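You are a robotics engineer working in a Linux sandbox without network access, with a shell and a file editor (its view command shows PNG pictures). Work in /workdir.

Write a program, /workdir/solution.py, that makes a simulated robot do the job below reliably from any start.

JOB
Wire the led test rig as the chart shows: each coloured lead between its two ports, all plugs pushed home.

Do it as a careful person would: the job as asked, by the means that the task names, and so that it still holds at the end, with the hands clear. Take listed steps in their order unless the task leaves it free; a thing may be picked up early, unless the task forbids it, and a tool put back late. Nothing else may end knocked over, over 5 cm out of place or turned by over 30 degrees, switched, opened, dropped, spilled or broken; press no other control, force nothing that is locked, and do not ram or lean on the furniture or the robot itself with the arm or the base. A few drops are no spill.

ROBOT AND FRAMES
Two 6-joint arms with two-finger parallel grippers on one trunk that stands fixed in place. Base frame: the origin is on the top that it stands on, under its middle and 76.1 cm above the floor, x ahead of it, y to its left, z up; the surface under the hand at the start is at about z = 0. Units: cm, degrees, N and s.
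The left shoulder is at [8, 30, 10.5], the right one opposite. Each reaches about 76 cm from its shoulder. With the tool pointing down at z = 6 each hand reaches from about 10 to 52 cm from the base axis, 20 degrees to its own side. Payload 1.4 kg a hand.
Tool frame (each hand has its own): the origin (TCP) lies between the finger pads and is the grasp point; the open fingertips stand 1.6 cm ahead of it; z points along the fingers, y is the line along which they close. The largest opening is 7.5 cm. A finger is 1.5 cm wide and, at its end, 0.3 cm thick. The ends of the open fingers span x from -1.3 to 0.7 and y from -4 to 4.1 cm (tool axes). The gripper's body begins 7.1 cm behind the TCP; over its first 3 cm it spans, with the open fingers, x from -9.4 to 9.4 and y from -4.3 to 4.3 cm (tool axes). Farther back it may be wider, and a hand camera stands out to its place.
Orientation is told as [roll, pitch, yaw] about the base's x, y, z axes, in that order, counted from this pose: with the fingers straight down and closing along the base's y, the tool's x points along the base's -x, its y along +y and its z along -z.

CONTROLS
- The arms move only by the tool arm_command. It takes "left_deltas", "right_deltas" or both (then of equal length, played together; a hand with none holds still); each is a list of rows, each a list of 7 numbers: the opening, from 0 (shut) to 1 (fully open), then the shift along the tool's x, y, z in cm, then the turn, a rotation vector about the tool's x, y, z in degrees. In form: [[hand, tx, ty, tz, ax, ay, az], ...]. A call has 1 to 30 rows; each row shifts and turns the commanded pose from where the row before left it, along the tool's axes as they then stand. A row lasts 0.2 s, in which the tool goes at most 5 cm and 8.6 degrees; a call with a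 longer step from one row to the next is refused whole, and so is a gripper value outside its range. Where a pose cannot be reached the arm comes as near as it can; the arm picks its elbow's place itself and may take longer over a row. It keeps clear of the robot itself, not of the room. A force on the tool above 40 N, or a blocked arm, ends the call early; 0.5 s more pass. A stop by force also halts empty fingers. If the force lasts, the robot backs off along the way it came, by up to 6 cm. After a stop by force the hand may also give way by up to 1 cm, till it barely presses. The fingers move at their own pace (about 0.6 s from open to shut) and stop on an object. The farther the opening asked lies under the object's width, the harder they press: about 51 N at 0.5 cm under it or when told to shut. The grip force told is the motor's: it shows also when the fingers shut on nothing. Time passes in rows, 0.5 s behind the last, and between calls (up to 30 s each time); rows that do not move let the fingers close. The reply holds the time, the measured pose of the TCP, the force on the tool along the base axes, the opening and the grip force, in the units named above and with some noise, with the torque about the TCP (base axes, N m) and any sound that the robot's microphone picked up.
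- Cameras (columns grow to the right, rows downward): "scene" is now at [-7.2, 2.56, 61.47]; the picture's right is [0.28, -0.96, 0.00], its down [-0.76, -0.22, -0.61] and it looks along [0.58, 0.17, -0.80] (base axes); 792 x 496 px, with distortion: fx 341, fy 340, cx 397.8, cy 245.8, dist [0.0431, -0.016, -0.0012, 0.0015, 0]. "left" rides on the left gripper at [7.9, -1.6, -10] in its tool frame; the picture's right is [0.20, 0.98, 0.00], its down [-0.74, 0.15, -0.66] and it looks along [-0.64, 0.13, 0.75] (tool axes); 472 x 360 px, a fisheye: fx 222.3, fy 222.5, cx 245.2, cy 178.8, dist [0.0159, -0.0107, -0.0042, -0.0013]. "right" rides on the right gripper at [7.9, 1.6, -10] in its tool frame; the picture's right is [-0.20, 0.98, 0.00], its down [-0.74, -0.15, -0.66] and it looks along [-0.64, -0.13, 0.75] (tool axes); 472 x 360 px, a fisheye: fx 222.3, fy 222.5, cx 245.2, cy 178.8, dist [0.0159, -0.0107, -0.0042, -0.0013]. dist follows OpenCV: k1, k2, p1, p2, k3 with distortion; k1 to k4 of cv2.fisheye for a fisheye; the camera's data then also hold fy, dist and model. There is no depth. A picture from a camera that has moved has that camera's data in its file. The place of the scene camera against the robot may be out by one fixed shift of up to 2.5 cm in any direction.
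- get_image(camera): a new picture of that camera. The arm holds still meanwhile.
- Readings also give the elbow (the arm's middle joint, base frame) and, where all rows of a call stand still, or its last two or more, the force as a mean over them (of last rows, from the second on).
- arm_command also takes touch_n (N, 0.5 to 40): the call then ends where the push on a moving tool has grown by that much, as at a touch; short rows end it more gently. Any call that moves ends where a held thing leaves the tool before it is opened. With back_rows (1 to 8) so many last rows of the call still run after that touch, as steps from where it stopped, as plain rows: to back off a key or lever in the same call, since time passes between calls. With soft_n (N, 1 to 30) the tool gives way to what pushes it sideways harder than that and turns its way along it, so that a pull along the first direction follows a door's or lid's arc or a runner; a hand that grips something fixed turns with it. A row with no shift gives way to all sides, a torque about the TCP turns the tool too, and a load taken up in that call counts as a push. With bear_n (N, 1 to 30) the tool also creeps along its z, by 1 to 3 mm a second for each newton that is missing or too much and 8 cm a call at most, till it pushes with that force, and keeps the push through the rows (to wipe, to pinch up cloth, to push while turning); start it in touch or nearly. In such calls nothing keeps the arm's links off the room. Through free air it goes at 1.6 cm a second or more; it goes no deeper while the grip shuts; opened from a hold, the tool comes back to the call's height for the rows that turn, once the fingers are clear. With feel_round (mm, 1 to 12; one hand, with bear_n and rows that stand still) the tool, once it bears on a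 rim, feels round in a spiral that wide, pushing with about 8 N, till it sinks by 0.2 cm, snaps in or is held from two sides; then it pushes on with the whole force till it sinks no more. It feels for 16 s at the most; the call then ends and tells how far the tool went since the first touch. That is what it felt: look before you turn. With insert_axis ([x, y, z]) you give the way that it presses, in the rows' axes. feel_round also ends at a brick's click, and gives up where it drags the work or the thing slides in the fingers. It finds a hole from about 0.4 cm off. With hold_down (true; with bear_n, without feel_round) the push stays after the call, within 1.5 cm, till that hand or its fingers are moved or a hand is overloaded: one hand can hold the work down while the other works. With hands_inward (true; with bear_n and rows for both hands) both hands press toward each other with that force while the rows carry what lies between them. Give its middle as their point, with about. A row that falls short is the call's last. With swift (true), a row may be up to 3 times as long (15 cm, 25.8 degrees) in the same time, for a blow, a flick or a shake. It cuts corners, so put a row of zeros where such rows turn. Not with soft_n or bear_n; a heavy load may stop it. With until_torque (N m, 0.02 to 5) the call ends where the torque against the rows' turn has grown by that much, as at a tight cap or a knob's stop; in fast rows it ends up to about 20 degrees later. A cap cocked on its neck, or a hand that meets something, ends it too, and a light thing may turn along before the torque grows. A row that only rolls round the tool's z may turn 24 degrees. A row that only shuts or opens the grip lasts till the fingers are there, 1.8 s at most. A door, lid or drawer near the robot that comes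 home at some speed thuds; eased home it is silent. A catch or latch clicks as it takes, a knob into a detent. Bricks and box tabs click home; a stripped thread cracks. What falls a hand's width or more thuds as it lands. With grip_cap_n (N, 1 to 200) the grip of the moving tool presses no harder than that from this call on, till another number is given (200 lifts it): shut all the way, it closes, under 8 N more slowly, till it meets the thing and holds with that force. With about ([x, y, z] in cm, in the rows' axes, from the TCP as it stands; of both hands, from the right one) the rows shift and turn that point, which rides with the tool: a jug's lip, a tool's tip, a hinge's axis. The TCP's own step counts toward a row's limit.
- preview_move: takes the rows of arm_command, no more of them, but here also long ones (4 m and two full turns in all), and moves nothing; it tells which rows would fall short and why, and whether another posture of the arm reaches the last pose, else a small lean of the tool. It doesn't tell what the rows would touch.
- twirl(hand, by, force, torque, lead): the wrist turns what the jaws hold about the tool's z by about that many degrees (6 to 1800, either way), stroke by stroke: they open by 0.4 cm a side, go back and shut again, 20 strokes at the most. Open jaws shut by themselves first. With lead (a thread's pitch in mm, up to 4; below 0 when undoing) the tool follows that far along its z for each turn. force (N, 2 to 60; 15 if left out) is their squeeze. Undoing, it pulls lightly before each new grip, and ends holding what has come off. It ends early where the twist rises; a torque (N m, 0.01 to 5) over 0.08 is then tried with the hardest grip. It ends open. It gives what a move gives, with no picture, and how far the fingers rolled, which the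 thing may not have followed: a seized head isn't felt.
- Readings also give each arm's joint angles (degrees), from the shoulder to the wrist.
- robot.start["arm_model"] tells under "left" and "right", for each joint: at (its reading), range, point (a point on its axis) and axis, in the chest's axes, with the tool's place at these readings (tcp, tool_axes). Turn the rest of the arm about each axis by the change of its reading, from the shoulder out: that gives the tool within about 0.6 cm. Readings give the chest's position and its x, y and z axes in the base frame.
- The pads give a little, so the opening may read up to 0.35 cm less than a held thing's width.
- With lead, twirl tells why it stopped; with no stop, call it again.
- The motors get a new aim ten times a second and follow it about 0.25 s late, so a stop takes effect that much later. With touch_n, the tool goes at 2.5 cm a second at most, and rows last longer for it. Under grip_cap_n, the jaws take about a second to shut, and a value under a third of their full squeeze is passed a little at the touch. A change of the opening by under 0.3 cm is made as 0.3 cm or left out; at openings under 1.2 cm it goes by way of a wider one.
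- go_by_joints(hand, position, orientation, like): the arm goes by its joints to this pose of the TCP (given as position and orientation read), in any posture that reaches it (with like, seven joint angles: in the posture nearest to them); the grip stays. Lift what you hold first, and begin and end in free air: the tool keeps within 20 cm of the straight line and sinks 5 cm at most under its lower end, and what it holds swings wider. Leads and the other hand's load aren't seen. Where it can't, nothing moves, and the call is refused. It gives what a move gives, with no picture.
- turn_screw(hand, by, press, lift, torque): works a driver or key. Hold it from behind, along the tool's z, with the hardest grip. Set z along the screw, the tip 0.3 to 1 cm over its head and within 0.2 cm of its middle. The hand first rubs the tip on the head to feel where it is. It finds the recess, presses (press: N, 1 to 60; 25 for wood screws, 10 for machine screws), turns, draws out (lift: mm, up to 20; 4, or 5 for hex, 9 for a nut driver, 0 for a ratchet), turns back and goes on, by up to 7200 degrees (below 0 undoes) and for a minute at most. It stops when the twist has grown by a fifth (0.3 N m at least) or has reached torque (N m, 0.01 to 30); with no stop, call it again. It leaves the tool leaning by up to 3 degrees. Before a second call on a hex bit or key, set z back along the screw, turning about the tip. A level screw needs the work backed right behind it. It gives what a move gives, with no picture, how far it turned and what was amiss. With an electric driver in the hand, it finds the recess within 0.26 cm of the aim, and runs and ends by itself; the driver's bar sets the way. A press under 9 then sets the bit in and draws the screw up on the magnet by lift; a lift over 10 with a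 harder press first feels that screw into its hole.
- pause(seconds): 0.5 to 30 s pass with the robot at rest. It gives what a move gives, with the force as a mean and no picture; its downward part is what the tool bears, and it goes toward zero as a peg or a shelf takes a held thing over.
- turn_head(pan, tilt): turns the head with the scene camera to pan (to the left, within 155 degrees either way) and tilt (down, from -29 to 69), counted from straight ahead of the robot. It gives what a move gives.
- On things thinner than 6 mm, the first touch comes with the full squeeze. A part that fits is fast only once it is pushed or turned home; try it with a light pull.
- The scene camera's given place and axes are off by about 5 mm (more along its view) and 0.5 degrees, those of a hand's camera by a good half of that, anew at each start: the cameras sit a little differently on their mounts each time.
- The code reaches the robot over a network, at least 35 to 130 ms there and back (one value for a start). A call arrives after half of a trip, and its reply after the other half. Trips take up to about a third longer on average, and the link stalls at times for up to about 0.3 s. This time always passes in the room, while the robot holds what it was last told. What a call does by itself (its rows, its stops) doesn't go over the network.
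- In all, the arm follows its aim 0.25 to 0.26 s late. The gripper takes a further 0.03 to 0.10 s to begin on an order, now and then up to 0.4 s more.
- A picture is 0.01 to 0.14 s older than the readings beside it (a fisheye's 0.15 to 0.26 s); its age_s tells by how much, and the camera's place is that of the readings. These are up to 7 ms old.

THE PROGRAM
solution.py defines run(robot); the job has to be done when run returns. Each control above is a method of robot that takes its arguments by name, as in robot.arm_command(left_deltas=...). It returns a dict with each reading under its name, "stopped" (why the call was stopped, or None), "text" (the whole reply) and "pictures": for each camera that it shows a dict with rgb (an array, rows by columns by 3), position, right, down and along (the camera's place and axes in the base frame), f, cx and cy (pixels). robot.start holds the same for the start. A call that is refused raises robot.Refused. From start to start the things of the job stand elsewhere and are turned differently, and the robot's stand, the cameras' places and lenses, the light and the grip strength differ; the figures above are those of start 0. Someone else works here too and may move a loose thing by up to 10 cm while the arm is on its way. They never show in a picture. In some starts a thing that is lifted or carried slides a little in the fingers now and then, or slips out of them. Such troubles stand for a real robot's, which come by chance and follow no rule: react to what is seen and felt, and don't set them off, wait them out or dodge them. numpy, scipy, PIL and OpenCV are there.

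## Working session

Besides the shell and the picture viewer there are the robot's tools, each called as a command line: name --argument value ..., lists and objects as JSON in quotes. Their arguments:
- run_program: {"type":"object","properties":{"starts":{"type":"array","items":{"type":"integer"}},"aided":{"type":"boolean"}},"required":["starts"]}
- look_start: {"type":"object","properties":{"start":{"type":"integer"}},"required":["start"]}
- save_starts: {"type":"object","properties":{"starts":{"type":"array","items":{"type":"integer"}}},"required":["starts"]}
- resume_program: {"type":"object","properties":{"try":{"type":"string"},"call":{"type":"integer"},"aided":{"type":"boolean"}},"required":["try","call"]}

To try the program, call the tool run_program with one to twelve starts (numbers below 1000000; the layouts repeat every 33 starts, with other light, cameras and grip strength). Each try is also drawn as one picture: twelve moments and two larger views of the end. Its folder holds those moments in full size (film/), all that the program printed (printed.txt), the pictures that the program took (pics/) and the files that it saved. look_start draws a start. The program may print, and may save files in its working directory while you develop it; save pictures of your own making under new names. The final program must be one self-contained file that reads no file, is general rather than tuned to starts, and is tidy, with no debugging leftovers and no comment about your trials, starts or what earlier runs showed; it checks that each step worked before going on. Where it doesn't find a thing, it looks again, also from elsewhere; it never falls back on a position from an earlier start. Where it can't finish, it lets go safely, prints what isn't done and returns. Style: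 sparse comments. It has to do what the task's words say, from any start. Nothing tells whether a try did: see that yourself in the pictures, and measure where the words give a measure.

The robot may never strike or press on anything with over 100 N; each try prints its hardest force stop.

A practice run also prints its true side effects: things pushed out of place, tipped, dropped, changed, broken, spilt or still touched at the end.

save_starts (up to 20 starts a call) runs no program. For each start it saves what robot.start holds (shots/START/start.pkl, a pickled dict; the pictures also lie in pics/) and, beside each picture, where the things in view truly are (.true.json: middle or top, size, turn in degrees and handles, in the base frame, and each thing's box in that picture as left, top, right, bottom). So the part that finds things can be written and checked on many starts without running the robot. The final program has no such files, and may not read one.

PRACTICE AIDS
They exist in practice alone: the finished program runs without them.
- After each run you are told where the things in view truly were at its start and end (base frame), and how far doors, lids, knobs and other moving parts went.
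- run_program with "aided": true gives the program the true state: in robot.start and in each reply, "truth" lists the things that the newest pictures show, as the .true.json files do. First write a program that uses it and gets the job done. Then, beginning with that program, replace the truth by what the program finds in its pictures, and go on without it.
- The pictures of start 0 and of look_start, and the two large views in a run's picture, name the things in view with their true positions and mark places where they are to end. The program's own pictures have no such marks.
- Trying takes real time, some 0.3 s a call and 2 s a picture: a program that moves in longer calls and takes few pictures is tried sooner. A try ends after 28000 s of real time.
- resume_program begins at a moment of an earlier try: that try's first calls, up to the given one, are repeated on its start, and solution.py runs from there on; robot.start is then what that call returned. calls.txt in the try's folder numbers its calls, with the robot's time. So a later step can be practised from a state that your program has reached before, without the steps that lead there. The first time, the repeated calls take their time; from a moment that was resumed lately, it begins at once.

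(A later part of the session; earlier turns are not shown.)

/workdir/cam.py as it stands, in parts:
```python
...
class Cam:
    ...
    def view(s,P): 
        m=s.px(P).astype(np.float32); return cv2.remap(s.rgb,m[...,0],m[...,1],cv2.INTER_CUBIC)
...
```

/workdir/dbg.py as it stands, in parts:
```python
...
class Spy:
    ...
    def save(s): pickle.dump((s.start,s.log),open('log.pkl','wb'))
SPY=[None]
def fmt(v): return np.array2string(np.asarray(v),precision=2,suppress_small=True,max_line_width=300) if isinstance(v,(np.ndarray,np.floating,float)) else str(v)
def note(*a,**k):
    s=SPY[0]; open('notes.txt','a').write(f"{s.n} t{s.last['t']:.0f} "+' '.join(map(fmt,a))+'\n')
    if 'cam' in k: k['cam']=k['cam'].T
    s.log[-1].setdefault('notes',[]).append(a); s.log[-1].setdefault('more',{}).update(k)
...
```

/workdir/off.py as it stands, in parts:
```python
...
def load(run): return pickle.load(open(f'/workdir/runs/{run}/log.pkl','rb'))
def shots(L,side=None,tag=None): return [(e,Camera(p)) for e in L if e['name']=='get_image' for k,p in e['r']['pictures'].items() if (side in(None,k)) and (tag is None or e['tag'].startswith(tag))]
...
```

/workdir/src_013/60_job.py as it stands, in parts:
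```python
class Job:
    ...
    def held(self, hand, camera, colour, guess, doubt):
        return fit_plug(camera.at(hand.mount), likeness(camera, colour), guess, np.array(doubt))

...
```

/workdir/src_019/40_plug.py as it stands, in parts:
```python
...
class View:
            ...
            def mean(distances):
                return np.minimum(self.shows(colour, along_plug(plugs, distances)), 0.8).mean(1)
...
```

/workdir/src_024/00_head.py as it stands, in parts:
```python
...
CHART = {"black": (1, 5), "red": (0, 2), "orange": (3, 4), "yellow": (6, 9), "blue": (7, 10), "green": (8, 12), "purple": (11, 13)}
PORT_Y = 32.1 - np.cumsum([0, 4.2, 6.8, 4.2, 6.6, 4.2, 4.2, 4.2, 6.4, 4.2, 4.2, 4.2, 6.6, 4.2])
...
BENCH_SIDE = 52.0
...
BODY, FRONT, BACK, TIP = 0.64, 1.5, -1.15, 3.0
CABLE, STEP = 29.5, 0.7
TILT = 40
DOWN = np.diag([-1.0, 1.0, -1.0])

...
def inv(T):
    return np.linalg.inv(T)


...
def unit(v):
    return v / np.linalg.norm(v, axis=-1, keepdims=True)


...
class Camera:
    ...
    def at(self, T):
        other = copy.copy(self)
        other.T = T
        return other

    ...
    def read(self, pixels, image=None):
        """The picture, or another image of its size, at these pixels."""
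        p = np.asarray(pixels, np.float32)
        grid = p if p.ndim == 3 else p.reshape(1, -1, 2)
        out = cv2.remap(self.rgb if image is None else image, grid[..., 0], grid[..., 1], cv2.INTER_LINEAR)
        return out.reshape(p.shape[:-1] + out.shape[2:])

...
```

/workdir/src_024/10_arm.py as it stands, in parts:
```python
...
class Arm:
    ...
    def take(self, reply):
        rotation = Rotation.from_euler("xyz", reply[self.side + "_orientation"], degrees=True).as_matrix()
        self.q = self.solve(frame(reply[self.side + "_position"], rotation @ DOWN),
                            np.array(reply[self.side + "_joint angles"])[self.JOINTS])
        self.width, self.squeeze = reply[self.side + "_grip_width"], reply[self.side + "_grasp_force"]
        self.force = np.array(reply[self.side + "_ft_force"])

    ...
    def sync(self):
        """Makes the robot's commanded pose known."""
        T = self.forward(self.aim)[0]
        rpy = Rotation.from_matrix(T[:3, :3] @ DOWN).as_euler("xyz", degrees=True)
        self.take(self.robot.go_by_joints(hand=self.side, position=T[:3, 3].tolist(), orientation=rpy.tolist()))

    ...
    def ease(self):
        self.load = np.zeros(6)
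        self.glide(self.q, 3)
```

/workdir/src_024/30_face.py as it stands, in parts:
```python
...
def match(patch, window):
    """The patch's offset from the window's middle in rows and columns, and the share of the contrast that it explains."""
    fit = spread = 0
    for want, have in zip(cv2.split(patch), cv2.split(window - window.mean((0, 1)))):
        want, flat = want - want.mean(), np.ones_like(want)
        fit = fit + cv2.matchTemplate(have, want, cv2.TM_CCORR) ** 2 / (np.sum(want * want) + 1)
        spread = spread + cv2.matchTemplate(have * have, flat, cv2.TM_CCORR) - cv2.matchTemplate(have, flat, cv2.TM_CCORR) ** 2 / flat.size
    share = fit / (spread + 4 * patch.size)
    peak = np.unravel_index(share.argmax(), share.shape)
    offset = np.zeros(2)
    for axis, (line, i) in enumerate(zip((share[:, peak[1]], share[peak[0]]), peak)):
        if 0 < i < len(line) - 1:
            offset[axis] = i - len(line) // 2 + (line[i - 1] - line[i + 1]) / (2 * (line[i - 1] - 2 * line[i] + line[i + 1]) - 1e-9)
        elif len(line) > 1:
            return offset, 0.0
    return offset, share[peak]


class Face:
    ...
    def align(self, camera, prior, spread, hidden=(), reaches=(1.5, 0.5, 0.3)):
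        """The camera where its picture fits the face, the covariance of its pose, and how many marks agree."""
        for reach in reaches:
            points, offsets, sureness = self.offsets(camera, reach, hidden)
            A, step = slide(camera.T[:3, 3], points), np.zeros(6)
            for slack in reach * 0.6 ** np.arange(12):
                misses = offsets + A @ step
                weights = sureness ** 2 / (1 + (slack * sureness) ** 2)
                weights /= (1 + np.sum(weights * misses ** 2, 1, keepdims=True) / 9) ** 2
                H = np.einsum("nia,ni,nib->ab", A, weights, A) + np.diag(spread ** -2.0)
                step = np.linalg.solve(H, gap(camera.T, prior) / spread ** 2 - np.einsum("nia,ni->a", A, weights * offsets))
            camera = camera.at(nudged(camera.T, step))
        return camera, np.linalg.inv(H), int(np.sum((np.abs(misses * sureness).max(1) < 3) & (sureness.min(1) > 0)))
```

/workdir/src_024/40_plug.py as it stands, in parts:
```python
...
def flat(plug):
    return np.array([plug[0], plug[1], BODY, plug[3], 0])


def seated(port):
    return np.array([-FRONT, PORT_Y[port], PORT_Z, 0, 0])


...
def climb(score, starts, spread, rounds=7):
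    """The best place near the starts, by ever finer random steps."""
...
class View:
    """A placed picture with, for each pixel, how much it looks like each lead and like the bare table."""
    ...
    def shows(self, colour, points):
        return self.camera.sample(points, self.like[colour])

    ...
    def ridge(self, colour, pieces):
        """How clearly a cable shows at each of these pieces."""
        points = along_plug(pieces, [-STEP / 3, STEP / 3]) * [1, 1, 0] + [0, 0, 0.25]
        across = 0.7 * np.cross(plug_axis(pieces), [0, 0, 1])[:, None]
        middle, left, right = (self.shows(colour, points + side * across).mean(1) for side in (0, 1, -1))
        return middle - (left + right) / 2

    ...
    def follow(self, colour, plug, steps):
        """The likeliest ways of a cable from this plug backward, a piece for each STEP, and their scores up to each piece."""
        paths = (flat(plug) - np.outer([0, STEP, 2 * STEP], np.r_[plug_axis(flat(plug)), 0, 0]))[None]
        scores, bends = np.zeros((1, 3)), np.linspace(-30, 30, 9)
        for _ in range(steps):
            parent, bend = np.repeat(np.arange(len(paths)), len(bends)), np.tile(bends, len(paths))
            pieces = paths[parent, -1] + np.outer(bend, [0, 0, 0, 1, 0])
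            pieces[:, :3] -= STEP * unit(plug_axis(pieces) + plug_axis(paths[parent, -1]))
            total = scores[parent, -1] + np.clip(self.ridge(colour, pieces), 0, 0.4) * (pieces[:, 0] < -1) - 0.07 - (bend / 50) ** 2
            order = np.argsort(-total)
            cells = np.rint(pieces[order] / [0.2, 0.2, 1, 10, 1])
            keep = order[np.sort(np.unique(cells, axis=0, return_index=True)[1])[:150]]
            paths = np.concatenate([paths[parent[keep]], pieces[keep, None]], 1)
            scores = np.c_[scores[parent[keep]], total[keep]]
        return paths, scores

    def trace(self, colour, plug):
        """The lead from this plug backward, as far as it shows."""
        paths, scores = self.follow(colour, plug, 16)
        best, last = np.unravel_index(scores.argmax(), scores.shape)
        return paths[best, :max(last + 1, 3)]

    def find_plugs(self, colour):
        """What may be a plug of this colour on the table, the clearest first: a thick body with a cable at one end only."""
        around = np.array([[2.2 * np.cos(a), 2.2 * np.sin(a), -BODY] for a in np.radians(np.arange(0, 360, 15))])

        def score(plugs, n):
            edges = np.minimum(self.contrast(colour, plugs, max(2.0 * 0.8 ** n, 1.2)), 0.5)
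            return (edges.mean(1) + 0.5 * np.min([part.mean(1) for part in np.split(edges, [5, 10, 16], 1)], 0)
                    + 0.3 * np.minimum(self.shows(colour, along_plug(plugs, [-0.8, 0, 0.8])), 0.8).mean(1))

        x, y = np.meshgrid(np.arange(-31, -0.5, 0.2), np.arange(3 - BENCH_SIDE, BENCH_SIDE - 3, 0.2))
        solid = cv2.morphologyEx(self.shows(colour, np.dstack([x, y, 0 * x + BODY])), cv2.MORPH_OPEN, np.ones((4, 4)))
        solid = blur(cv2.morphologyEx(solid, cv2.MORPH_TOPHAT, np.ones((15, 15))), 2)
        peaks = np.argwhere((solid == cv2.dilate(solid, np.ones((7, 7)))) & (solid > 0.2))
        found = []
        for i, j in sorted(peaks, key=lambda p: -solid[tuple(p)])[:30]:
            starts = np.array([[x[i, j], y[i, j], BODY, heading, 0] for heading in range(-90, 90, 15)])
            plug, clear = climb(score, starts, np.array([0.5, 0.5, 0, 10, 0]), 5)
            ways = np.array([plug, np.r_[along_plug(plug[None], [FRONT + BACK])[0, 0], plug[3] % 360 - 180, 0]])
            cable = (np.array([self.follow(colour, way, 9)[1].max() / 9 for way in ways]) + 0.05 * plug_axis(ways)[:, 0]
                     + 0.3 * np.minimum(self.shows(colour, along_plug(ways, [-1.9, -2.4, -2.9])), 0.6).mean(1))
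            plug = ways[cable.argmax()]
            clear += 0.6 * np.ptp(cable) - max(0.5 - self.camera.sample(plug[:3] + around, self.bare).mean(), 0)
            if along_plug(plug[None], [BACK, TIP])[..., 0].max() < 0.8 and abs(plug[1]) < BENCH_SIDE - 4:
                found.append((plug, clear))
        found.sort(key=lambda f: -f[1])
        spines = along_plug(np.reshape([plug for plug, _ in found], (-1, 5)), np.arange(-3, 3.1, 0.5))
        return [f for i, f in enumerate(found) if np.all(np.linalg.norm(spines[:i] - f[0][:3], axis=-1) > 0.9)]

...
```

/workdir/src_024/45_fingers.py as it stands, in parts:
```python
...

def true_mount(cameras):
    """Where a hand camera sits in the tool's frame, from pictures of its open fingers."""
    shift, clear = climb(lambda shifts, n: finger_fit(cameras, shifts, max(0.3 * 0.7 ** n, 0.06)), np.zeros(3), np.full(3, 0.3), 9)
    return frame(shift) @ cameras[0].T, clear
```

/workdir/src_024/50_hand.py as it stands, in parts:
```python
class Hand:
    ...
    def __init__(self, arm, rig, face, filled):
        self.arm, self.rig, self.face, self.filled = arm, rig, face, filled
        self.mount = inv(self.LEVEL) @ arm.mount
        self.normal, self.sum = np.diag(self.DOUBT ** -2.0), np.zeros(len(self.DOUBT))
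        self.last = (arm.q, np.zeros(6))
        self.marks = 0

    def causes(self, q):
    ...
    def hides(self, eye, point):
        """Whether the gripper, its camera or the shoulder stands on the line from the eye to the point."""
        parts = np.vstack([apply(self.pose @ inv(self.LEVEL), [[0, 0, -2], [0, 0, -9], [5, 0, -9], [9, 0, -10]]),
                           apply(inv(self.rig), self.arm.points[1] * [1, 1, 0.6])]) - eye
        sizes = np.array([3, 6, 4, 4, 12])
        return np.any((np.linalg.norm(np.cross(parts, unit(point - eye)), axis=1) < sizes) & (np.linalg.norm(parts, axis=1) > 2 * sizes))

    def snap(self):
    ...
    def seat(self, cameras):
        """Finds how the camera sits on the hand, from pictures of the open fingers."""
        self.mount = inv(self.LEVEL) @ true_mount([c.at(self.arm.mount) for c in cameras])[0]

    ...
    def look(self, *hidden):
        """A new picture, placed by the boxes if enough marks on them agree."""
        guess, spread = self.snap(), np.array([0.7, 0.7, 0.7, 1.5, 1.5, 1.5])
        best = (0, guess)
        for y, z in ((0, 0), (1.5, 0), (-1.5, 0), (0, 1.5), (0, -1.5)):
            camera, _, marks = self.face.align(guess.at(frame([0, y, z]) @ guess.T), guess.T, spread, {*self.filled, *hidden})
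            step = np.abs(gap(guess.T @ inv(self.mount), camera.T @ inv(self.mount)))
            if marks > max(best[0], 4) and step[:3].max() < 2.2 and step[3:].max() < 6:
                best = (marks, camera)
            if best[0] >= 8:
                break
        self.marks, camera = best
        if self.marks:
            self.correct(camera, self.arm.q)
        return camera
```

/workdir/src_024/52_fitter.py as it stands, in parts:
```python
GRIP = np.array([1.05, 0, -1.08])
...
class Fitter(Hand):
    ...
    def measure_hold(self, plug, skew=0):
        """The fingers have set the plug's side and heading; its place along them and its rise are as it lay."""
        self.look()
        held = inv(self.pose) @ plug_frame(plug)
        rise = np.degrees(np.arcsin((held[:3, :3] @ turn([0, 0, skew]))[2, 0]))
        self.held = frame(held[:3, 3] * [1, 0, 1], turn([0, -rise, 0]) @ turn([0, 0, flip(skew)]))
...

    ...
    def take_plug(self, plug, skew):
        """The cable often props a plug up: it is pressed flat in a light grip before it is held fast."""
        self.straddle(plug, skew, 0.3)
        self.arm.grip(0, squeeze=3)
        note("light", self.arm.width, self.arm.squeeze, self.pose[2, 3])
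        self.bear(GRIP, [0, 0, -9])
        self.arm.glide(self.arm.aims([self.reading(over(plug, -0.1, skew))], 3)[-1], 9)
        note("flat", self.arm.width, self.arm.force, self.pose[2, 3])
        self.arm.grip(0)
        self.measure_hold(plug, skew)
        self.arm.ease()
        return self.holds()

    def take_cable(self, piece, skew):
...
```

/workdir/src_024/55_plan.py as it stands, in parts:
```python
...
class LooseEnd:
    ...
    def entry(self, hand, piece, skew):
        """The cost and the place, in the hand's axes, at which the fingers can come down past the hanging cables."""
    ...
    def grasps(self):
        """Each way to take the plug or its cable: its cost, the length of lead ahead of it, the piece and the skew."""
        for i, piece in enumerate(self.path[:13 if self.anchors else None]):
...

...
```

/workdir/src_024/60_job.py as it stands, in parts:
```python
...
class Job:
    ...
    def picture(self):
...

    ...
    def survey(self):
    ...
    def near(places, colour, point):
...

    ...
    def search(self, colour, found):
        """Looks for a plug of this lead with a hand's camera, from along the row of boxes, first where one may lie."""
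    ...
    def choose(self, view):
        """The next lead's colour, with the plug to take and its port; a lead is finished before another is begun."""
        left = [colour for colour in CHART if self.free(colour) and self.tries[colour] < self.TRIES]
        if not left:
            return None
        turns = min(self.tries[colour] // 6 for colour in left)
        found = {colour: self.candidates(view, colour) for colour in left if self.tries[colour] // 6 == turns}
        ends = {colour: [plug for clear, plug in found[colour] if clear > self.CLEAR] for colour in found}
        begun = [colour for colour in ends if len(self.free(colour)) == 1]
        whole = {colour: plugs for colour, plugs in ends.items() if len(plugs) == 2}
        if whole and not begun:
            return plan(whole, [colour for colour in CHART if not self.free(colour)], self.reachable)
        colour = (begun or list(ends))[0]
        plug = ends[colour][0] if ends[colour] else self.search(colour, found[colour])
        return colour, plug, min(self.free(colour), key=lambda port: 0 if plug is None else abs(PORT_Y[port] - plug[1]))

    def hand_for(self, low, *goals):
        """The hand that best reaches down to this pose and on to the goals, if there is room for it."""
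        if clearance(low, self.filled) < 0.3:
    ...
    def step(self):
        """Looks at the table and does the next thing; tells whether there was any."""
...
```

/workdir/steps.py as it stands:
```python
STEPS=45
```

```bash
cd /workdir; python3 - <<'E'
def sub(f,a,b):
    s=open(f).read(); assert s.count(a)==1,(f,a,s.count(a)); open(f,'w').write(s.replace(a,b))
sub('src/52_fitter.py','''        self.measure_hold(plug, skew)
        self.arm.ease()
''','''        self.measure_hold(plug, skew)
        self.held[2, 3] = min(self.held[2, 3], GRIP[2])  # as high as it can sit with the fingertips on the table
        self.arm.ease()
''')
F='src/40_plug.py'
sub(F,'''    def trace(self, colour, plug):
        """The lead from this plug backward, as far as it shows."""
        paths, scores = self.follow(colour, plug, 16)
        best, last = np.unravel_index(scores.argmax(), scores.shape)
        return paths[best, :max(last + 1, 3)]
''','''    def trace(self, colour, plug, steps=16):
        """The lead from this plug backward, as far as it shows."""
        paths, scores = self.follow(colour, plug, steps)
        best, last = np.unravel_index(scores.argmax(), scores.shape)
        return paths[best, :max(last + 1, 3)]

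    def cable_ends(self, colour):
        """Both ends of the clearest stretch of this lead, each told as the plug that would lie there."""
        places = TABLE[::2, ::2].reshape(-1, 3)
        places = places[np.argsort(-self.shows(colour, places * [1, 1, 0.4]))[:1500]]
        pieces = np.array([[*place, heading, 0] for place in places for heading in range(0, 180, 20)])
        clear = self.ridge(colour, pieces)
        ends = []
        for way in (0, 180) * int(clear.max() > 0.2):
            path = [pieces[clear.argmax()] + [0, 0, 0, way, 0]] * 3
            for _ in range(6):
                path = self.trace(colour, path[-3], 10)
                if len(path) < 8:
                    break
            ends.append(np.r_[path[-3, :3], path[-3, 3] % 360 - 180, 0])
        return ends
''')
sub(F,'''        x, y = np.meshgrid(np.arange(-31, -0.5, 0.2), np.arange(3 - BENCH_SIDE, BENCH_SIDE - 3, 0.2))
        solid = cv2.morphologyEx(self.shows(colour, np.dstack([x, y, 0 * x + BODY])), cv2.MORPH_OPEN, np.ones((4, 4)))
''','''        solid = cv2.morphologyEx(self.shows(colour, TABLE), cv2.MORPH_OPEN, np.ones((4, 4)))
''')
sub(F,'[[x[i, j], y[i, j], BODY, heading, 0] for','[[*TABLE[i, j], heading, 0] for')
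sub('src/00_head.py','''CABLE, STEP = 29.5, 0.7
''','''CABLE, STEP = 29.5, 0.7
TABLE = np.stack(np.meshgrid(np.arange(-31, -0.5, 0.2), np.arange(3 - BENCH_SIDE, BENCH_SIDE - 3, 0.2), BODY), -1)[:, :, 0]
''')
E
cat > t32.py <<'E'
from off import *
import off,time; off.note=lambda *a,**k: None
# cable_ends against the plug that was then taken, for begun leads
bad=[];n=0;T=0
for d in sorted(sum([glob.glob(f'runs/{r}*') for r in sys.argv[1].split(',')],[])):
    S,L=load(d[5:]); filled=set()
    for e,c in shots(L,'scene'):
        N=e.get('notes',[]); sh=[a for a in N if a[0]=='shown']; act=[a for a in N if a[0] in('wire','tug')]
        if not sh or not act: continue
        col,plug=act[0][1:3]; anchors=[p for p in CHART[col] if p in sh[0][2]]
        if not anchors: continue
        v=View(c.at(e['more']['cam'])); t=time.time(); ends=v.cable_ends(col); T+=time.time()-t; n+=1
        end=max(ends,key=lambda p:np.linalg.norm(p[:2]-[0,PORT_Y[anchors[0]]]),default=None)
        if end is None or np.linalg.norm(end[:2]-plug[:2])>2 or abs((end[3]-plug[3]+180)%360-180)>45: bad.append((d[9:],e['n'],col,plug[[0,1,3]],[x[[0,1,3]] for x in ends]))
print(n,len(bad),T/n)
for b in bad: print(*b)
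E
python3 t32.py 024 | cut -c1-170 | head -50
```

```text
98 44 0.19219691656073745
start100 127 orange [ -6.77   6.8  -31.5 ] [array([ -5.88,   6.27, -17.5 ]), array([-18.84,  16.51, 102.5 ])]
start100 278 black [-10.26  37.71  81.04] [array([-44.28,  55.66,  37.5 ]), array([-33.1 ,  45.44, 120.  ])]
start100 498 purple [-10.77 -33.37 -53.09] [array([-10.28, -34.15, -52.5 ]), array([-19.22, -20.15,  82.5 ])]
start106 55 red [ -6.94  17.68 -41.1 ] [array([ -17. ,   31.8, -160. ]), array([-2.46, 33.53,  5.  ])]
start106 123 orange [-4.56 15.29  8.32] [array([ -18.42,    9.27, -100.  ]), array([ -3.22,  15.75, -10.  ])]
start106 420 black [-3.81 29.45 52.08] [array([-47.95,  61.69,  90.  ]), array([-32.66,  49.86, 112.5 ])]
start112 392 orange [-12.38   6.47 -53.29] [array([ -17.4,   22.2, -160. ]), array([-2.49, 18.05, -2.5 ])]
start112 463 black [-5.64 29.56 59.2 ] [array([-39.12,  48.93,  45.  ]), array([-3.03, 44.11,  0.  ])]
start112 551 purple [ -7.31 -33.27 -38.83] [array([ -6.46, -34.  , -40.  ]), array([-18.82, -22.88, 102.5 ])]
start115 69 yellow [-11.59  -0.94  67.79] [array([-17.4, -17. , -60. ]), array([-11.83,  -0.82,  82.5 ])]
start115 202 blue [-7.3   4.97 35.34] [array([ -18.73,   -4.41, -102.5 ]), array([-6.54,  5.48, 25.  ])]
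start115 274 orange [-7.4  19.85 33.12] [array([ -18.76,    9.75, -102.5 ]), array([-5.7, 20.9, 17.5])]
start115 408 purple [ -7.66 -35.45 -45.14] [array([ -6.49, -36.43, -47.5 ]), array([-18.47, -24.83, 117.5 ])]
start115 479 black [-6.92 23.17 -8.2 ] [array([-2.83, 44.12,  0.  ]), array([-33.1 ,  49.84, 120.  ])]
start116 53 red [-5.12 26.49 13.97] [array([ -18.42,   19.63, -107.5 ]), array([-3.92, 26.98,  5.  ])]
start116 118 orange [ -5.95   7.89 -23.04] [array([ -19. ,   16.6, -100. ]), array([-2.88, 18.06,  5.  ])]
start116 190 yellow [-9.61 -4.71 43.94] [array([-17.8, -18.2, -60. ]), array([-8.8 , -3.94, 45.  ])]
start116 274 green [ -6.11 -20.81 -34.17] [array([ -4.75, -21.85, -25.  ]), array([-18.27, -11.99, 132.5 ])]
start116 416 black [-5.03 34.35 15.48] [array([ -18.53,   28.05, -122.5 ]), array([-2.87, 35.27, 12.5 ])]
start116 483 purple [ -7.19 -32.9  -37.34] [array([ -5.97, -33.89, -32.5 ]), array([-18.69, -23.05, 110.  ])]
start118 54 purple [ -3.4  -25.28 -17.06] [array([ -1.8, -25.8, -20. ]), array([ -15.28,  -26.33, -162.5 ])]
start118 138 green [ -9.65 -16.34  40.63] [array([-19.02, -28.32,  82.5 ]), array([ -0.6, -30.2,   0. ])]
start118 351 black [-10.27  29.3   59.67] [array([-49.56,  62.13,  97.5 ]), array([-33.02,  49.48, 120.  ])]
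start119 123 black [-7.86 35.32 33.88] [array([-18.53,  24.85, -92.5 ]), array([-6.66, 36.02, 50.  ])]
start119 526 purple [-10.93 -32.72 -53.91] [array([-10.18, -33.66, -45.  ]), array([-19.15, -19.69,  82.5 ])]
start123 169 black [-10.94  36.4   48.43] [array([ -37.79,   44.  , -177.5 ]), array([-1. , 48.6, 40. ])]
start123 469 green [ -9.19 -22.36 -46.4 ] [array([ -8.22, -22.78, -47.5 ]), array([-18.89, -10.81, 125.  ])]
start123 543 purple [ -9.77 -32.32 -48.61] [array([ -9.02, -32.78, -47.5 ]), array([-19.1 , -20.45, 102.5 ])]
start125 140 orange [ -7.12   7.59 -34.41] [array([ -18.2,   19.4, -140. ]), array([-2.87, 17.99,  2.5 ])]
start125 353 black [-3.45 29.89 44.25] [array([ -35.5 ,   18.13, -105.  ]), array([-41.79,  64.06, 120.  ])]
start125 434 yellow [ -7.69 -12.13  -4.82] [array([ -7.54, -12.44, -20.  ]), array([-19.55,  -6.7 , 107.5 ])]
start126 264 purple [ -4.75 -26.62  68.16] [array([ -14.53,  -33.41, -180.  ]), array([ -0.6, -34.6,   0. ])]
start126 278 purple [ -8.98 -23.29  76.5 ] [array([-16.11, -35.2 ,  62.5 ]), array([ -9. , -24.2, 100. ])]
start126 292 purple [ -5.04 -26.11  43.75] [array([ -2.99, -34.6 ,   0.  ]), array([ -2.71, -34.43,  -7.5 ])]
start126 431 black [-13.72  29.63  68.03] [array([-2.72, 44.22,  0.  ]), array([-33.02,  50.28, 120.  ])]
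start127 490 black [-7.79 26.91 59.35] [array([ -46.9 ,   40.09, -165.  ]), array([-32.75,  45.23, 120.  ])]
start127 656 purple [ -8.59 -32.19 -41.78] [array([ -7.29, -33.23, -47.5 ]), array([-18.87, -21.28, 102.5 ])]
start127 751 purple [ -7.26 -29.14 -33.71] [array([ -6.37, -29.89, -32.5 ]), array([-18.49, -18.73,  87.5 ])]
start99 50 purple [ -4.9  -28.77 -15.69] [array([ -3.83, -29.32, -20.  ]), array([-18.47, -22.88, 122.5 ])]
start99 122 green [ -2.91 -16.31  -5.63] [array([-17.87, -14.18, 142.5 ]), array([ -2.8, -16.2,   0. ])]
start99 262 red [-13.51  17.93 -73.59] [array([ -17.4,   35. , -160. ]), array([-3.  , 34.46,  5.  ])]
start99 327 orange [-3.4  12.81 -6.29] [array([ -17.93,   11.45, -127.5 ]), array([-2.5 , 12.95, -7.5 ])]
start99 397 black [-3.75 29.49 46.91] [array([ -41.25,   32.94, -117.5 ]), array([-2.73, 61.56, 92.5 ])]
start99 491 yellow [-3.62 -7.06 11.07] [array([ -18.01,  -11.67, -122.5 ]), array([-3.01, -6.73, 12.5 ])]
```

```bash
cd /workdir; python3 - <<'E'
import re
def sub(f,a,b):
    s=open(f).read(); assert s.count(a)==1,(f,a,s.count(a)); open(f,'w').write(s.replace(a,b))
F='src/40_plug.py'
s=open(F).read(); i=s.index('    def cable_ends'); j=s.index('    def find_plugs')
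s=s[:i]+'''    def far_end(self, colour, port):
        """Where the lead from this port ends, as far as it shows, told as the plug that would lie there."""
        ray = seated(port)[:3] - [1, 0, 0] - self.eye
        end = self.trace(colour, np.r_[self.eye - ray * self.eye[2] / ray[2], 0, 0], 52)[-3]
        return np.r_[end[:3], end[3] % 360 - 180, 0]

'''+s[j:]
open(F,'w').write(s)
sub(F,'''            total = scores[parent, -1] + np.clip(self.ridge(colour, pieces), 0, 0.4) * (pieces[:, 0] < -1) - 0.07 - (bend / 50) ** 2
''','''            fresh = (pieces[:, 0] < -1) & (np.linalg.norm(paths[parent, :-2, :2] - pieces[:, None, :2], axis=-1).min(1) > STEP)
            total = scores[parent, -1] + np.clip(self.ridge(colour, pieces), 0, 0.4) * fresh - 0.07 - (bend / 50) ** 2
''')
sub(F,'''        solid = cv2.morphologyEx(self.shows(colour, TABLE), cv2.MORPH_OPEN, np.ones((4, 4)))
''','''        x, y = np.meshgrid(np.arange(-31, -0.5, 0.2), np.arange(3 - BENCH_SIDE, BENCH_SIDE - 3, 0.2))
        solid = cv2.morphologyEx(self.shows(colour, np.dstack([x, y, 0 * x + BODY])), cv2.MORPH_OPEN, np.ones((4, 4)))
''')
sub(F,'[[*TABLE[i, j], heading, 0] for','[[x[i, j], y[i, j], BODY, heading, 0] for')
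s=open('src/00_head.py').read(); open('src/00_head.py','w').write(re.sub(r'TABLE = .*\n','',s))
sub('t32.py','ends=v.cable_ends(col)','ends=[v.far_end(col,anchors[0])]')
E
python3 t32.py 023,024 | cut -c1-170 | head -40; python3 - <<'E'
from off import *
S,L=load('024_start125')
for e,c in shots(L,'scene'):
    if e['n'] in(509,528): print(View(c.at(e['more']['cam'])).far_end('green',12))
E
```

```text
185 7 0.24233345598787875
start36 494 black [-6.95 35.06 27.99] [array([-8.84, 34.26, 30.  ])]
start54 403 black [-6.25 35.22 23.18] [array([-8.24, 34.55, 22.5 ])]
start84 266 black [-16.31  37.16  71.17] [array([-16.84,  35.13,  67.5 ])]
start116 416 black [-5.03 34.35 15.48] [array([-7.51, 33.87, 15.  ])]
start126 264 purple [ -4.75 -26.62  68.16] [array([ -5.88, -29.03,  67.5 ])]
start126 278 purple [ -8.98 -23.29  76.5 ] [array([ -9.44, -25.48,  60.  ])]
start126 292 purple [ -5.04 -26.11  43.75] [array([ -6.44, -27.84,  52.5 ])]
[-15.4   -8.16   0.64  75.     0.  ]
[-15.4   -8.17   0.64  75.     0.  ]
```

```bash
cd /workdir; python3 - <<'E'
def sub(f,a,b):
    s=open(f).read(); assert s.count(a)==1,(f,a,s.count(a)); open(f,'w').write(s.replace(a,b))
sub('src/40_plug.py','''        end = self.trace(colour, np.r_[self.eye - ray * self.eye[2] / ray[2], 0, 0], 52)[-3]
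        return np.r_[end[:3], end[3] % 360 - 180, 0]
''','''        path = self.trace(colour, np.r_[self.eye - ray * self.eye[2] / ray[2], 0, 0], 52)
        return np.r_[path[-3, :3], path[-3, 3] % 360 - 180, 0] if len(path) * STEP > 0.7 * CABLE else None
''')
sub('src/60_job.py','''        plug = ends[colour][0] if ends[colour] else self.search(colour, found[colour])
''','''        plug = ends[colour][0] if ends[colour] else self.search(colour, found[colour])
        if plug is None and begun:
            plug = view.far_end(colour, *self.filled.intersection(CHART[colour]))
            note("search", colour, "by cable", plug)
''')
E
cat > e13.py <<'E'
_run=run
def run(robot):
    S,L=pickle.load(open('/workdir/runs/%s/log.pkl'%OLD,'rb'))
    class Replay:
        start=S; Refused=robot.Refused; it=iter(L); live=False
        def __getattr__(s,name):
            if s.live: return getattr(robot,name)
            def f(**kw):
                e=next(s.it); assert e['name']==name,(e['name'],name); return dict(e['r'],text='')
            return f
    rep=Replay(); spy=Spy(rep); SPY[0]=spy; job=Job(spy); job.survey(); rep.live=True
    for arm in job.arms: arm.take(robot.start); arm.aim=arm.q.copy(); arm.opening=0; arm.sync()
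    job.filled.update(set(range(14))-set(MISSING)); job.home.update(job.filled)
    try:
        for _ in range(STEPS):
            if not job.step(): break
            note("filled", len(job.filled), job.robot.sounds.count("pop"))
    finally: spy.save(); print(len(job.home))
E
echo "OLD='024_start125'; MISSING=[8]; STEPS=10" > steps2.py; ./build.sh steps2.py e13.py; sed -n '505,511p' runs/024_start125/calls.txt | cut -c1-100
```

```text
unused: ['_run', 'time', 'true_near']
505 745.1 s arm_command
506 747.2 s arm_command
507 749.3 s arm_command
508 750.1 s go_by_joints
509 750.2 s get_image
510 753.4 s arm_command
511 753.6 s get_image
```

resume_program --try "024_start125" --call 508 --aided true

```text
start 125: the program ran to its end; ended at 901 s after 92 calls; force stops 0; side effects: none; picture: runs/025_start125/film.png
truly, at the start (base frame, cm): black test lead middle [26.9, 35.2, 0.3]; black test plug middle [37.4, 34.3, 0.6], turned -108.0 degrees; black test plug middle [36.0, 29.9, 0.6], turned -108.0 degrees; red test lead middle [19.4, 22.2, 0.3]; red test plug middle [30.0, 22.9, 0.6], turned -99.0 degrees; red test plug middle [29.3, 18.4, 0.6], turned -99.0 degrees; orange test lead middle [26.9, 12.1, 0.3]; orange test plug middle [37.2, 15.3, 0.6], turned -85.0 degrees; orange test plug middle [37.3, 10.7, 0.6], turned -86.0 degrees; blue test lead middle [21.6, 5.7, 0.3]; blue test plug middle [31.8, 5.4, 0.6], turned -106.0 degrees; blue test plug middle [31.6, 1.4, 0.6], turned -104.0 degrees; yellow test lead middle [25.7, -6.0, 0.3]; yellow test plug middle [35.4, -2.9, 0.6], turned -76.0 degrees; yellow test plug middle [36.5, -7.4, 0.6], turned -76.0 degrees; green test lead middle [13.8, -9.3, 0.3]
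truly, at the end (base frame, cm): black test lead middle [34.9, 20.5, 2.8]; black test plug middle [43.4, 31.4, 4.0], turned -90.0 degrees; black test plug middle [43.4, 9.6, 4.0], turned -90.0 degrees; red test lead middle [33.5, 30.0, 2.0]; red test plug middle [43.4, 35.6, 4.0], turned -90.0 degrees; red test plug middle [43.4, 24.6, 4.0], turned -90.0 degrees; orange test lead middle [33.3, 17.1, 2.1]; orange test plug middle [43.4, 20.4, 4.0], turned -90.0 degrees; orange test plug middle [43.4, 13.8, 4.0], turned -90.0 degrees; blue test lead middle [36.9, -3.5, 3.8]; blue test plug middle [43.4, 1.2, 4.0], turned -90.0 degrees; blue test plug middle [43.4, -13.6, 4.0], turned -91.0 degrees; yellow test lead middle [33.9, -2.6, 2.0]; yellow test plug middle [43.4, 5.4, 4.0], turned -89.0 degrees; yellow test plug middle [43.4, -9.4, 4.0], turned -90.0 degrees; green test lead middle [34.4, -14.8, 3.0]
14
```

```bash
cd /workdir; python3 s.py 025_start125 | cut -c1-170; python3 sv.py 025_start125:20-200
```

```text
== 025_start125 clean 0 of 12 t t901
  25 search green -6.93 0.42
  29 search green 5.07 0.42
  33 search green -18.93 0.42
  33 tug gre (-16,-7,-71)>(-19,-8) s0 k0 cr0.6 c0.10
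  44 search green -18.3 0.17
  48 search green -6.3 0.17
  52 search green -30.3 0.17
  52 search green by cable [-15.47 -8.27 0.64 67.5 0. ]
  52 tug gre (-15,-8,68)>(-12,-16) s3 k0 cr0.49
  70 search green -10.99 0.8
  74 search green 1.01 1.11
  74 wire gre (-10,-11,80)>8 e0,3 c0.19 s 16/0!
```

View /workdir/v/b.png

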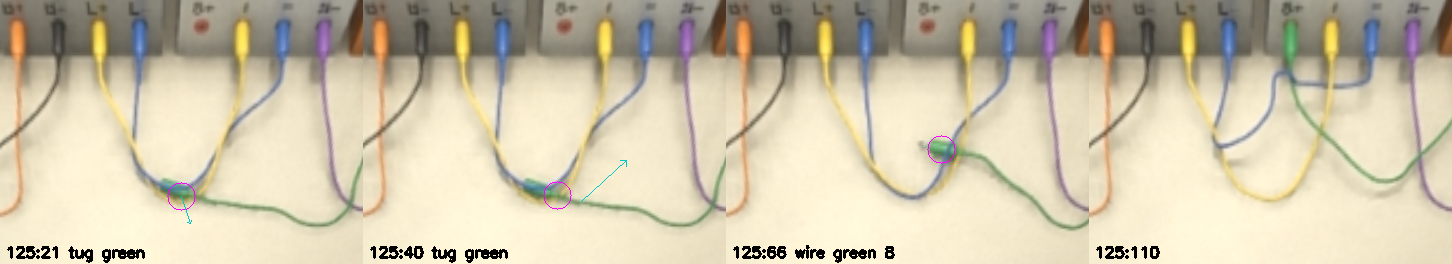

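```bash
cd /workdir; python3 s.py 024 bad | grep -v "search green\| s 16/-\?[48]!$" | cut -c1-150; awk '$1>=19 && $1<=38' runs/024_start125/notes.txt | grep -v "shown\|loose" | cut -c1-150
```

```text
== 024_start100 clean 12 of 15 t t750
  227 tug bla (-16,29,-27)>(-14,36) s2 k0 cr0.6
== 024_start106 clean 11 of 15 t t755
  226 wire gre (-15,-25,-24)>12 cr0.34 W1.15 g0.67,-1.38^^^ s 12/0!
  368 wire yel (-14,-11,-25)>9 W0.0 g0.89,-1.18
== 024_start112 clean 11 of 16 t t824
  199 wire gre (-10,-18,43)>8 cr0.31^^^ s 12/0?^ s 16/0!
  290 wire blu (-5,3,9)>10 W0.0 g0.37,-2.34
  307 tug blu (-4,3,12)>(-10,4) s3 k0 cr0.12
== 024_start115 clean 12 of 15 t t775
  55 tug yel (-9,-4,35)>(-12,-3) s2 k0 cr0.45 e0,1
== 024_start116 clean 13 of 14 t t728
  190 wire yel (-10,-5,44)>6 s 12/0? s 16/0!
== 024_start118 clean 11 of 17 t t831
  88 wire gre (-16,-21,-35)>12^ s 12/0?^ s 6/0!
  382 tug red (-13,18,-8)>(-18,21) s4 k0 cr0.46
  429 tug red (-16,13,-97)>(-15,24) s4 k0 cr0.5
  443 tug red (-14,18,-64)>(-12,22) s3 k0 cr0.41
  489 wire yel (-16,-6,-7)>9 cr0.37^^^ s 12/0!
== 024_start119 clean 9 of 14 t t758
  160 wire red (-6,19,-12)>2 e-5,0 W1.15 g0.24,-1.3^ s 6/0!
  196 wire red (-4,25,-2)>0^^^ S(-0.4,-0.6)^^^ S(-0.2,-0.7)^^^ s 12/0!
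== 024_start123 clean 12 of 16 t t843
  55 wire blu (-9,-1,53)>7 W1.01 g0.58,-1.67^^^ s
  245 tug red (-13,16,12)>(-17,11) s4 k-45 cr0.6
== 024_start125 clean 10 of 44 t t934
  19 wire red (-15,20,-8)>0 SNAG
  521 tug gre (-16,-7,-71)>(-19,-8) s0 k0 cr0.6 c0.09
== 024_start126 clean 12 of 16 t t794
  264 tug pur (-5,-27,68)>(-10,-25) s3 k0 cr0.33 e0,1
  278 tug pur (-9,-23,76)>(-8,-28) s4 k0 cr0.41
== 024_start127 clean 10 of 20 t t1140
  55 tug red (-12,17,-9)>(-18,26) s8 k0 cr0.6
  69 tug red (-11,21,-29)>(-13,32) s8 k0 cr0.53
  349 wire ora (-10,16,-50)>4 W0.0 g0.9,-1.06
  404 tug ora (-4,19,-27)>(-10,23) s4 k0 cr0.08 e-1.5,0
  526 wire pur (-12,-30,25)>11 W1.14 g1.0,-0.7^^^ S(-0.0,-0.9) s 12/0?^^^ S(0.1,-1.4)^ s 12/0?
  656 wire pur (-9,-32,-42)>13 e0,1 W1.14 g1.02,-0.68^^^ S(-0.0,-0.9)^^^ S(0.0,-1.0)^^^ S(0.3,-1.4)^^^ S(-0.1,-1.2)
  751 wire pur (-7,-29,-34)>13 e0,-2 W1.17 g1.06,-0.76^^^ S(0.1,-0.8) s 12/0!
== 024_start99 clean 10 of 16 t t765
  471 wire yel (-4,-7,9)>6 e-1.5,0 W1.1 g0.53,-1.84 SNAG
  491 tug yel (-4,-7,11)>(-9,-6) s2 k0 cr0.
19 t25 plan 2.69
19 t25 wire red [-15.11  19.59   0.64  -8.46   0.  ] 0.1 0
21 t30 pick red 6 [-15.05  19.55   0.68  -9.02  -1.7 ] 0.62 32 0 [0 0 0]
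23 t32 pick red 2 [-15.11  19.55   0.68  -8.81  -1.38] 0.54 27 0
27 t38 light 1.23 7.9 1.68
28 t41 flat 1.23 [-2.   0.1 13.5] 1.42
30 t42 shut [ 0.95  0.   -1.12  0.07] 1.15 False [-1.4 -0.1 13.5]
32 t44 carry True 1.15 [-2.2  0.4 12.4]
37 t52 filled 0 0
38 t52 plan 3.24
38 t52 wire red [-17.26  20.82   0.64   0.54   0.  ] 0.1 0
```

```bash
cd /workdir; python3 - <<'E'
def sub(f,a,b):
    s=open(f).read(); assert s.count(a)==1,(f,a,s.count(a)); open(f,'w').write(s.replace(a,b))
sub('src/30_face.py','"""The camera where its picture fits the face, the covariance of its pose, and how many marks agree."""','"""The camera where its picture fits the face, and how many marks agree."""')
sub('src/30_face.py','return camera, np.linalg.inv(H), int(','return camera, int(')
F='src/50_hand.py'
sub(F,'camera, _, marks = self.face','camera, marks = self.face')
sub('src/60_job.py','camera, _, marks = self.face','camera, marks = self.face')
sub(F,'''        self.marks = 0
''','')
sub(F,'''        self.marks, camera = best
        if self.marks:
''','''        marks, camera = best
        note("marks", marks, hand=self)
        if marks:
''')
sub(F,'true_mount([c.at(self.arm.mount) for c in cameras])[0]','find_mount([c.at(self.arm.mount) for c in cameras])')
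F='src/45_fingers.py'
sub(F,'def true_mount','def find_mount')
sub(F,'shift, clear = climb(','shift, _ = climb(')
sub(F,'cameras[0].T, clear','cameras[0].T')
sub('dbg.py','''def note(*a,**k):
''','''def note(*a,**k):
    if a[0]=='marks': k['hand'].marks=a[1]; return
''')
E
./final.sh; awk 'length>135 {print FILENAME":"FNR": "$0}' src/*.py | grep -v "note("
```

```text
unused: ['run']
src/10_arm.py:78:         cramped = np.hypot(ahead, aside) < 6.5 or camera[2] < 14.5 and (np.hypot(ahead, aside) < 9.5 or ahead < 7.7 and abs(aside) < 14.5)
src/30_face.py:36:         spread = spread + cv2.matchTemplate(have * have, flat, cv2.TM_CCORR) - cv2.matchTemplate(have, flat, cv2.TM_CCORR) ** 2 / flat.size
src/30_face.py:80:                 u, v, w, h, a, b = np.rint(np.array([self.Y[0] - y, self.Z[0] - z, wide, high, reach * tells_y, reach * tells_z]) / self.CELL).astype(int)
src/30_face.py:81:                 offset, share = match(self.picture[v - h:v + h + 1, u - w:u + w + 1], seen[v - h - b:v + h + b + 1, u - w - a:u + w + a + 1])
src/50_hand.py:50:         return np.any((np.linalg.norm(np.cross(parts, unit(point - eye)), axis=1) < sizes) & (np.linalg.norm(parts, axis=1) > 2 * sizes))
src/55_plan.py:21:     x, aside, turned = [[-1.2, -0.48, -0.62, -0.09], [0.6, -0.28, 0.13, 0.03], [-15, 4.7, 4, 0.65]] @ np.r_[1, min(away, 7), ahead, heading]
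src/60_job.py:72:                  if not any(hand.hides(view.eye, plug[:3]) for hand in self.hands) and np.all(cdist(anchors, plug[None, :3]) < CABLE + 4)]
src/60_job.py:134:         grasps = [(cost + 0.6 * self.near(self.tugged, end.colour, piece), length, piece, skew) for cost, length, piece, skew in end.grasps()]
src/60_job.py:141:                 best = min(best, (cost + end.entry(hand, piece, skew)[0] + more, (hand, piece, length, skew, low)), key=lambda way: way[0])
```

```bash
cd /workdir; python3 - <<'E'
def sub(f,a,b):
    s=open(f).read(); assert s.count(a)==1,(f,a,s.count(a)); open(f,'w').write(s.replace(a,b))
sub('src/10_arm.py','''        cramped = np.hypot(ahead, aside) < 6.5 or camera[2] < 14.5 and (np.hypot(ahead, aside) < 9.5 or ahead < 7.7 and abs(aside) < 14.5)
''','''        apart, low = np.hypot(ahead, aside), camera[2] < 14.5
        cramped = apart < (9.5 if low else 6.5) or (low and ahead < 7.7 and abs(aside) < 14.5)
''')
F='src/30_face.py'
sub(F,'''        want, flat = want - want.mean(), np.ones_like(want)
        fit = fit + cv2.matchTemplate(have, want, cv2.TM_CCORR) ** 2 / (np.sum(want * want) + 1)
        spread = spread + cv2.matchTemplate(have * have, flat, cv2.TM_CCORR) - cv2.matchTemplate(have, flat, cv2.TM_CCORR) ** 2 / flat.size
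''','''        want = want - want.mean()
        sums, squares = (cv2.matchTemplate(image, np.ones_like(want), cv2.TM_CCORR) for image in (have, have * have))
        fit = fit + cv2.matchTemplate(have, want, cv2.TM_CCORR) ** 2 / (np.sum(want * want) + 1)
        spread = spread + squares - sums ** 2 / want.size
''')
sub(F,'''                u, v, w, h, a, b = np.rint(np.array([self.Y[0] - y, self.Z[0] - z, wide, high, reach * tells_y, reach * tells_z]) / self.CELL).astype(int)
                offset, share = match(self.picture[v - h:v + h + 1, u - w:u + w + 1], seen[v - h - b:v + h + b + 1, u - w - a:u + w + a + 1])
''','''                sizes = np.array([self.Y[0] - y, self.Z[0] - z, wide, high, reach * tells_y, reach * tells_z])
                u, v, w, h, a, b = np.rint(sizes / self.CELL).astype(int)
                patch = self.picture[v - h:v + h + 1, u - w:u + w + 1]
                offset, share = match(patch, seen[v - h - b:v + h + b + 1, u - w - a:u + w + a + 1])
''')
sub('src/50_hand.py','''        sizes = np.array([3, 6, 4, 4, 12])
        return np.any((np.linalg.norm(np.cross(parts, unit(point - eye)), axis=1) < sizes) & (np.linalg.norm(parts, axis=1) > 2 * sizes))
''','''        sizes, beside = np.array([3, 6, 4, 4, 12]), np.linalg.norm(np.cross(parts, unit(point - eye)), axis=1)
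        return np.any((beside < sizes) & (np.linalg.norm(parts, axis=1) > 2 * sizes))
''')
sub('src/55_plan.py','''    x, aside, turned = [[-1.2, -0.48, -0.62, -0.09], [0.6, -0.28, 0.13, 0.03], [-15, 4.7, 4, 0.65]] @ np.r_[1, min(away, 7), ahead, heading]
''','''    drag = np.array([[-1.2, -0.48, -0.62, -0.09], [0.6, -0.28, 0.13, 0.03], [-15, 4.7, 4, 0.65]])
    x, aside, turned = drag @ [1, min(away, 7), ahead, heading]
''')
F='src/60_job.py'
sub(F,'''                 if not any(hand.hides(view.eye, plug[:3]) for hand in self.hands) and np.all(cdist(anchors, plug[None, :3]) < CABLE + 4)]
''','''                 if not any(hand.hides(view.eye, plug[:3]) for hand in self.hands)
                 and np.all(cdist(anchors, plug[None, :3]) < CABLE + 4)]
''')
sub(F,'''        grasps = [(cost + 0.6 * self.near(self.tugged, end.colour, piece), length, piece, skew) for cost, length, piece, skew in end.grasps()]
''','''        grasps = [(cost + 0.6 * self.near(self.tugged, end.colour, piece), length, piece, skew)
                  for cost, length, piece, skew in end.grasps()]
''')
sub(F,'''                best = min(best, (cost + end.entry(hand, piece, skew)[0] + more, (hand, piece, length, skew, low)), key=lambda way: way[0])
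''','''                cost += end.entry(hand, piece, skew)[0] + more
                best = min(best, (cost, (hand, piece, length, skew, low)), key=lambda way: way[0])
''')
E
./final.sh; ./build.sh steps.py e11.py; cp -r src src_026
```

```text
unused: ['run']
unused: ['true_near']
```

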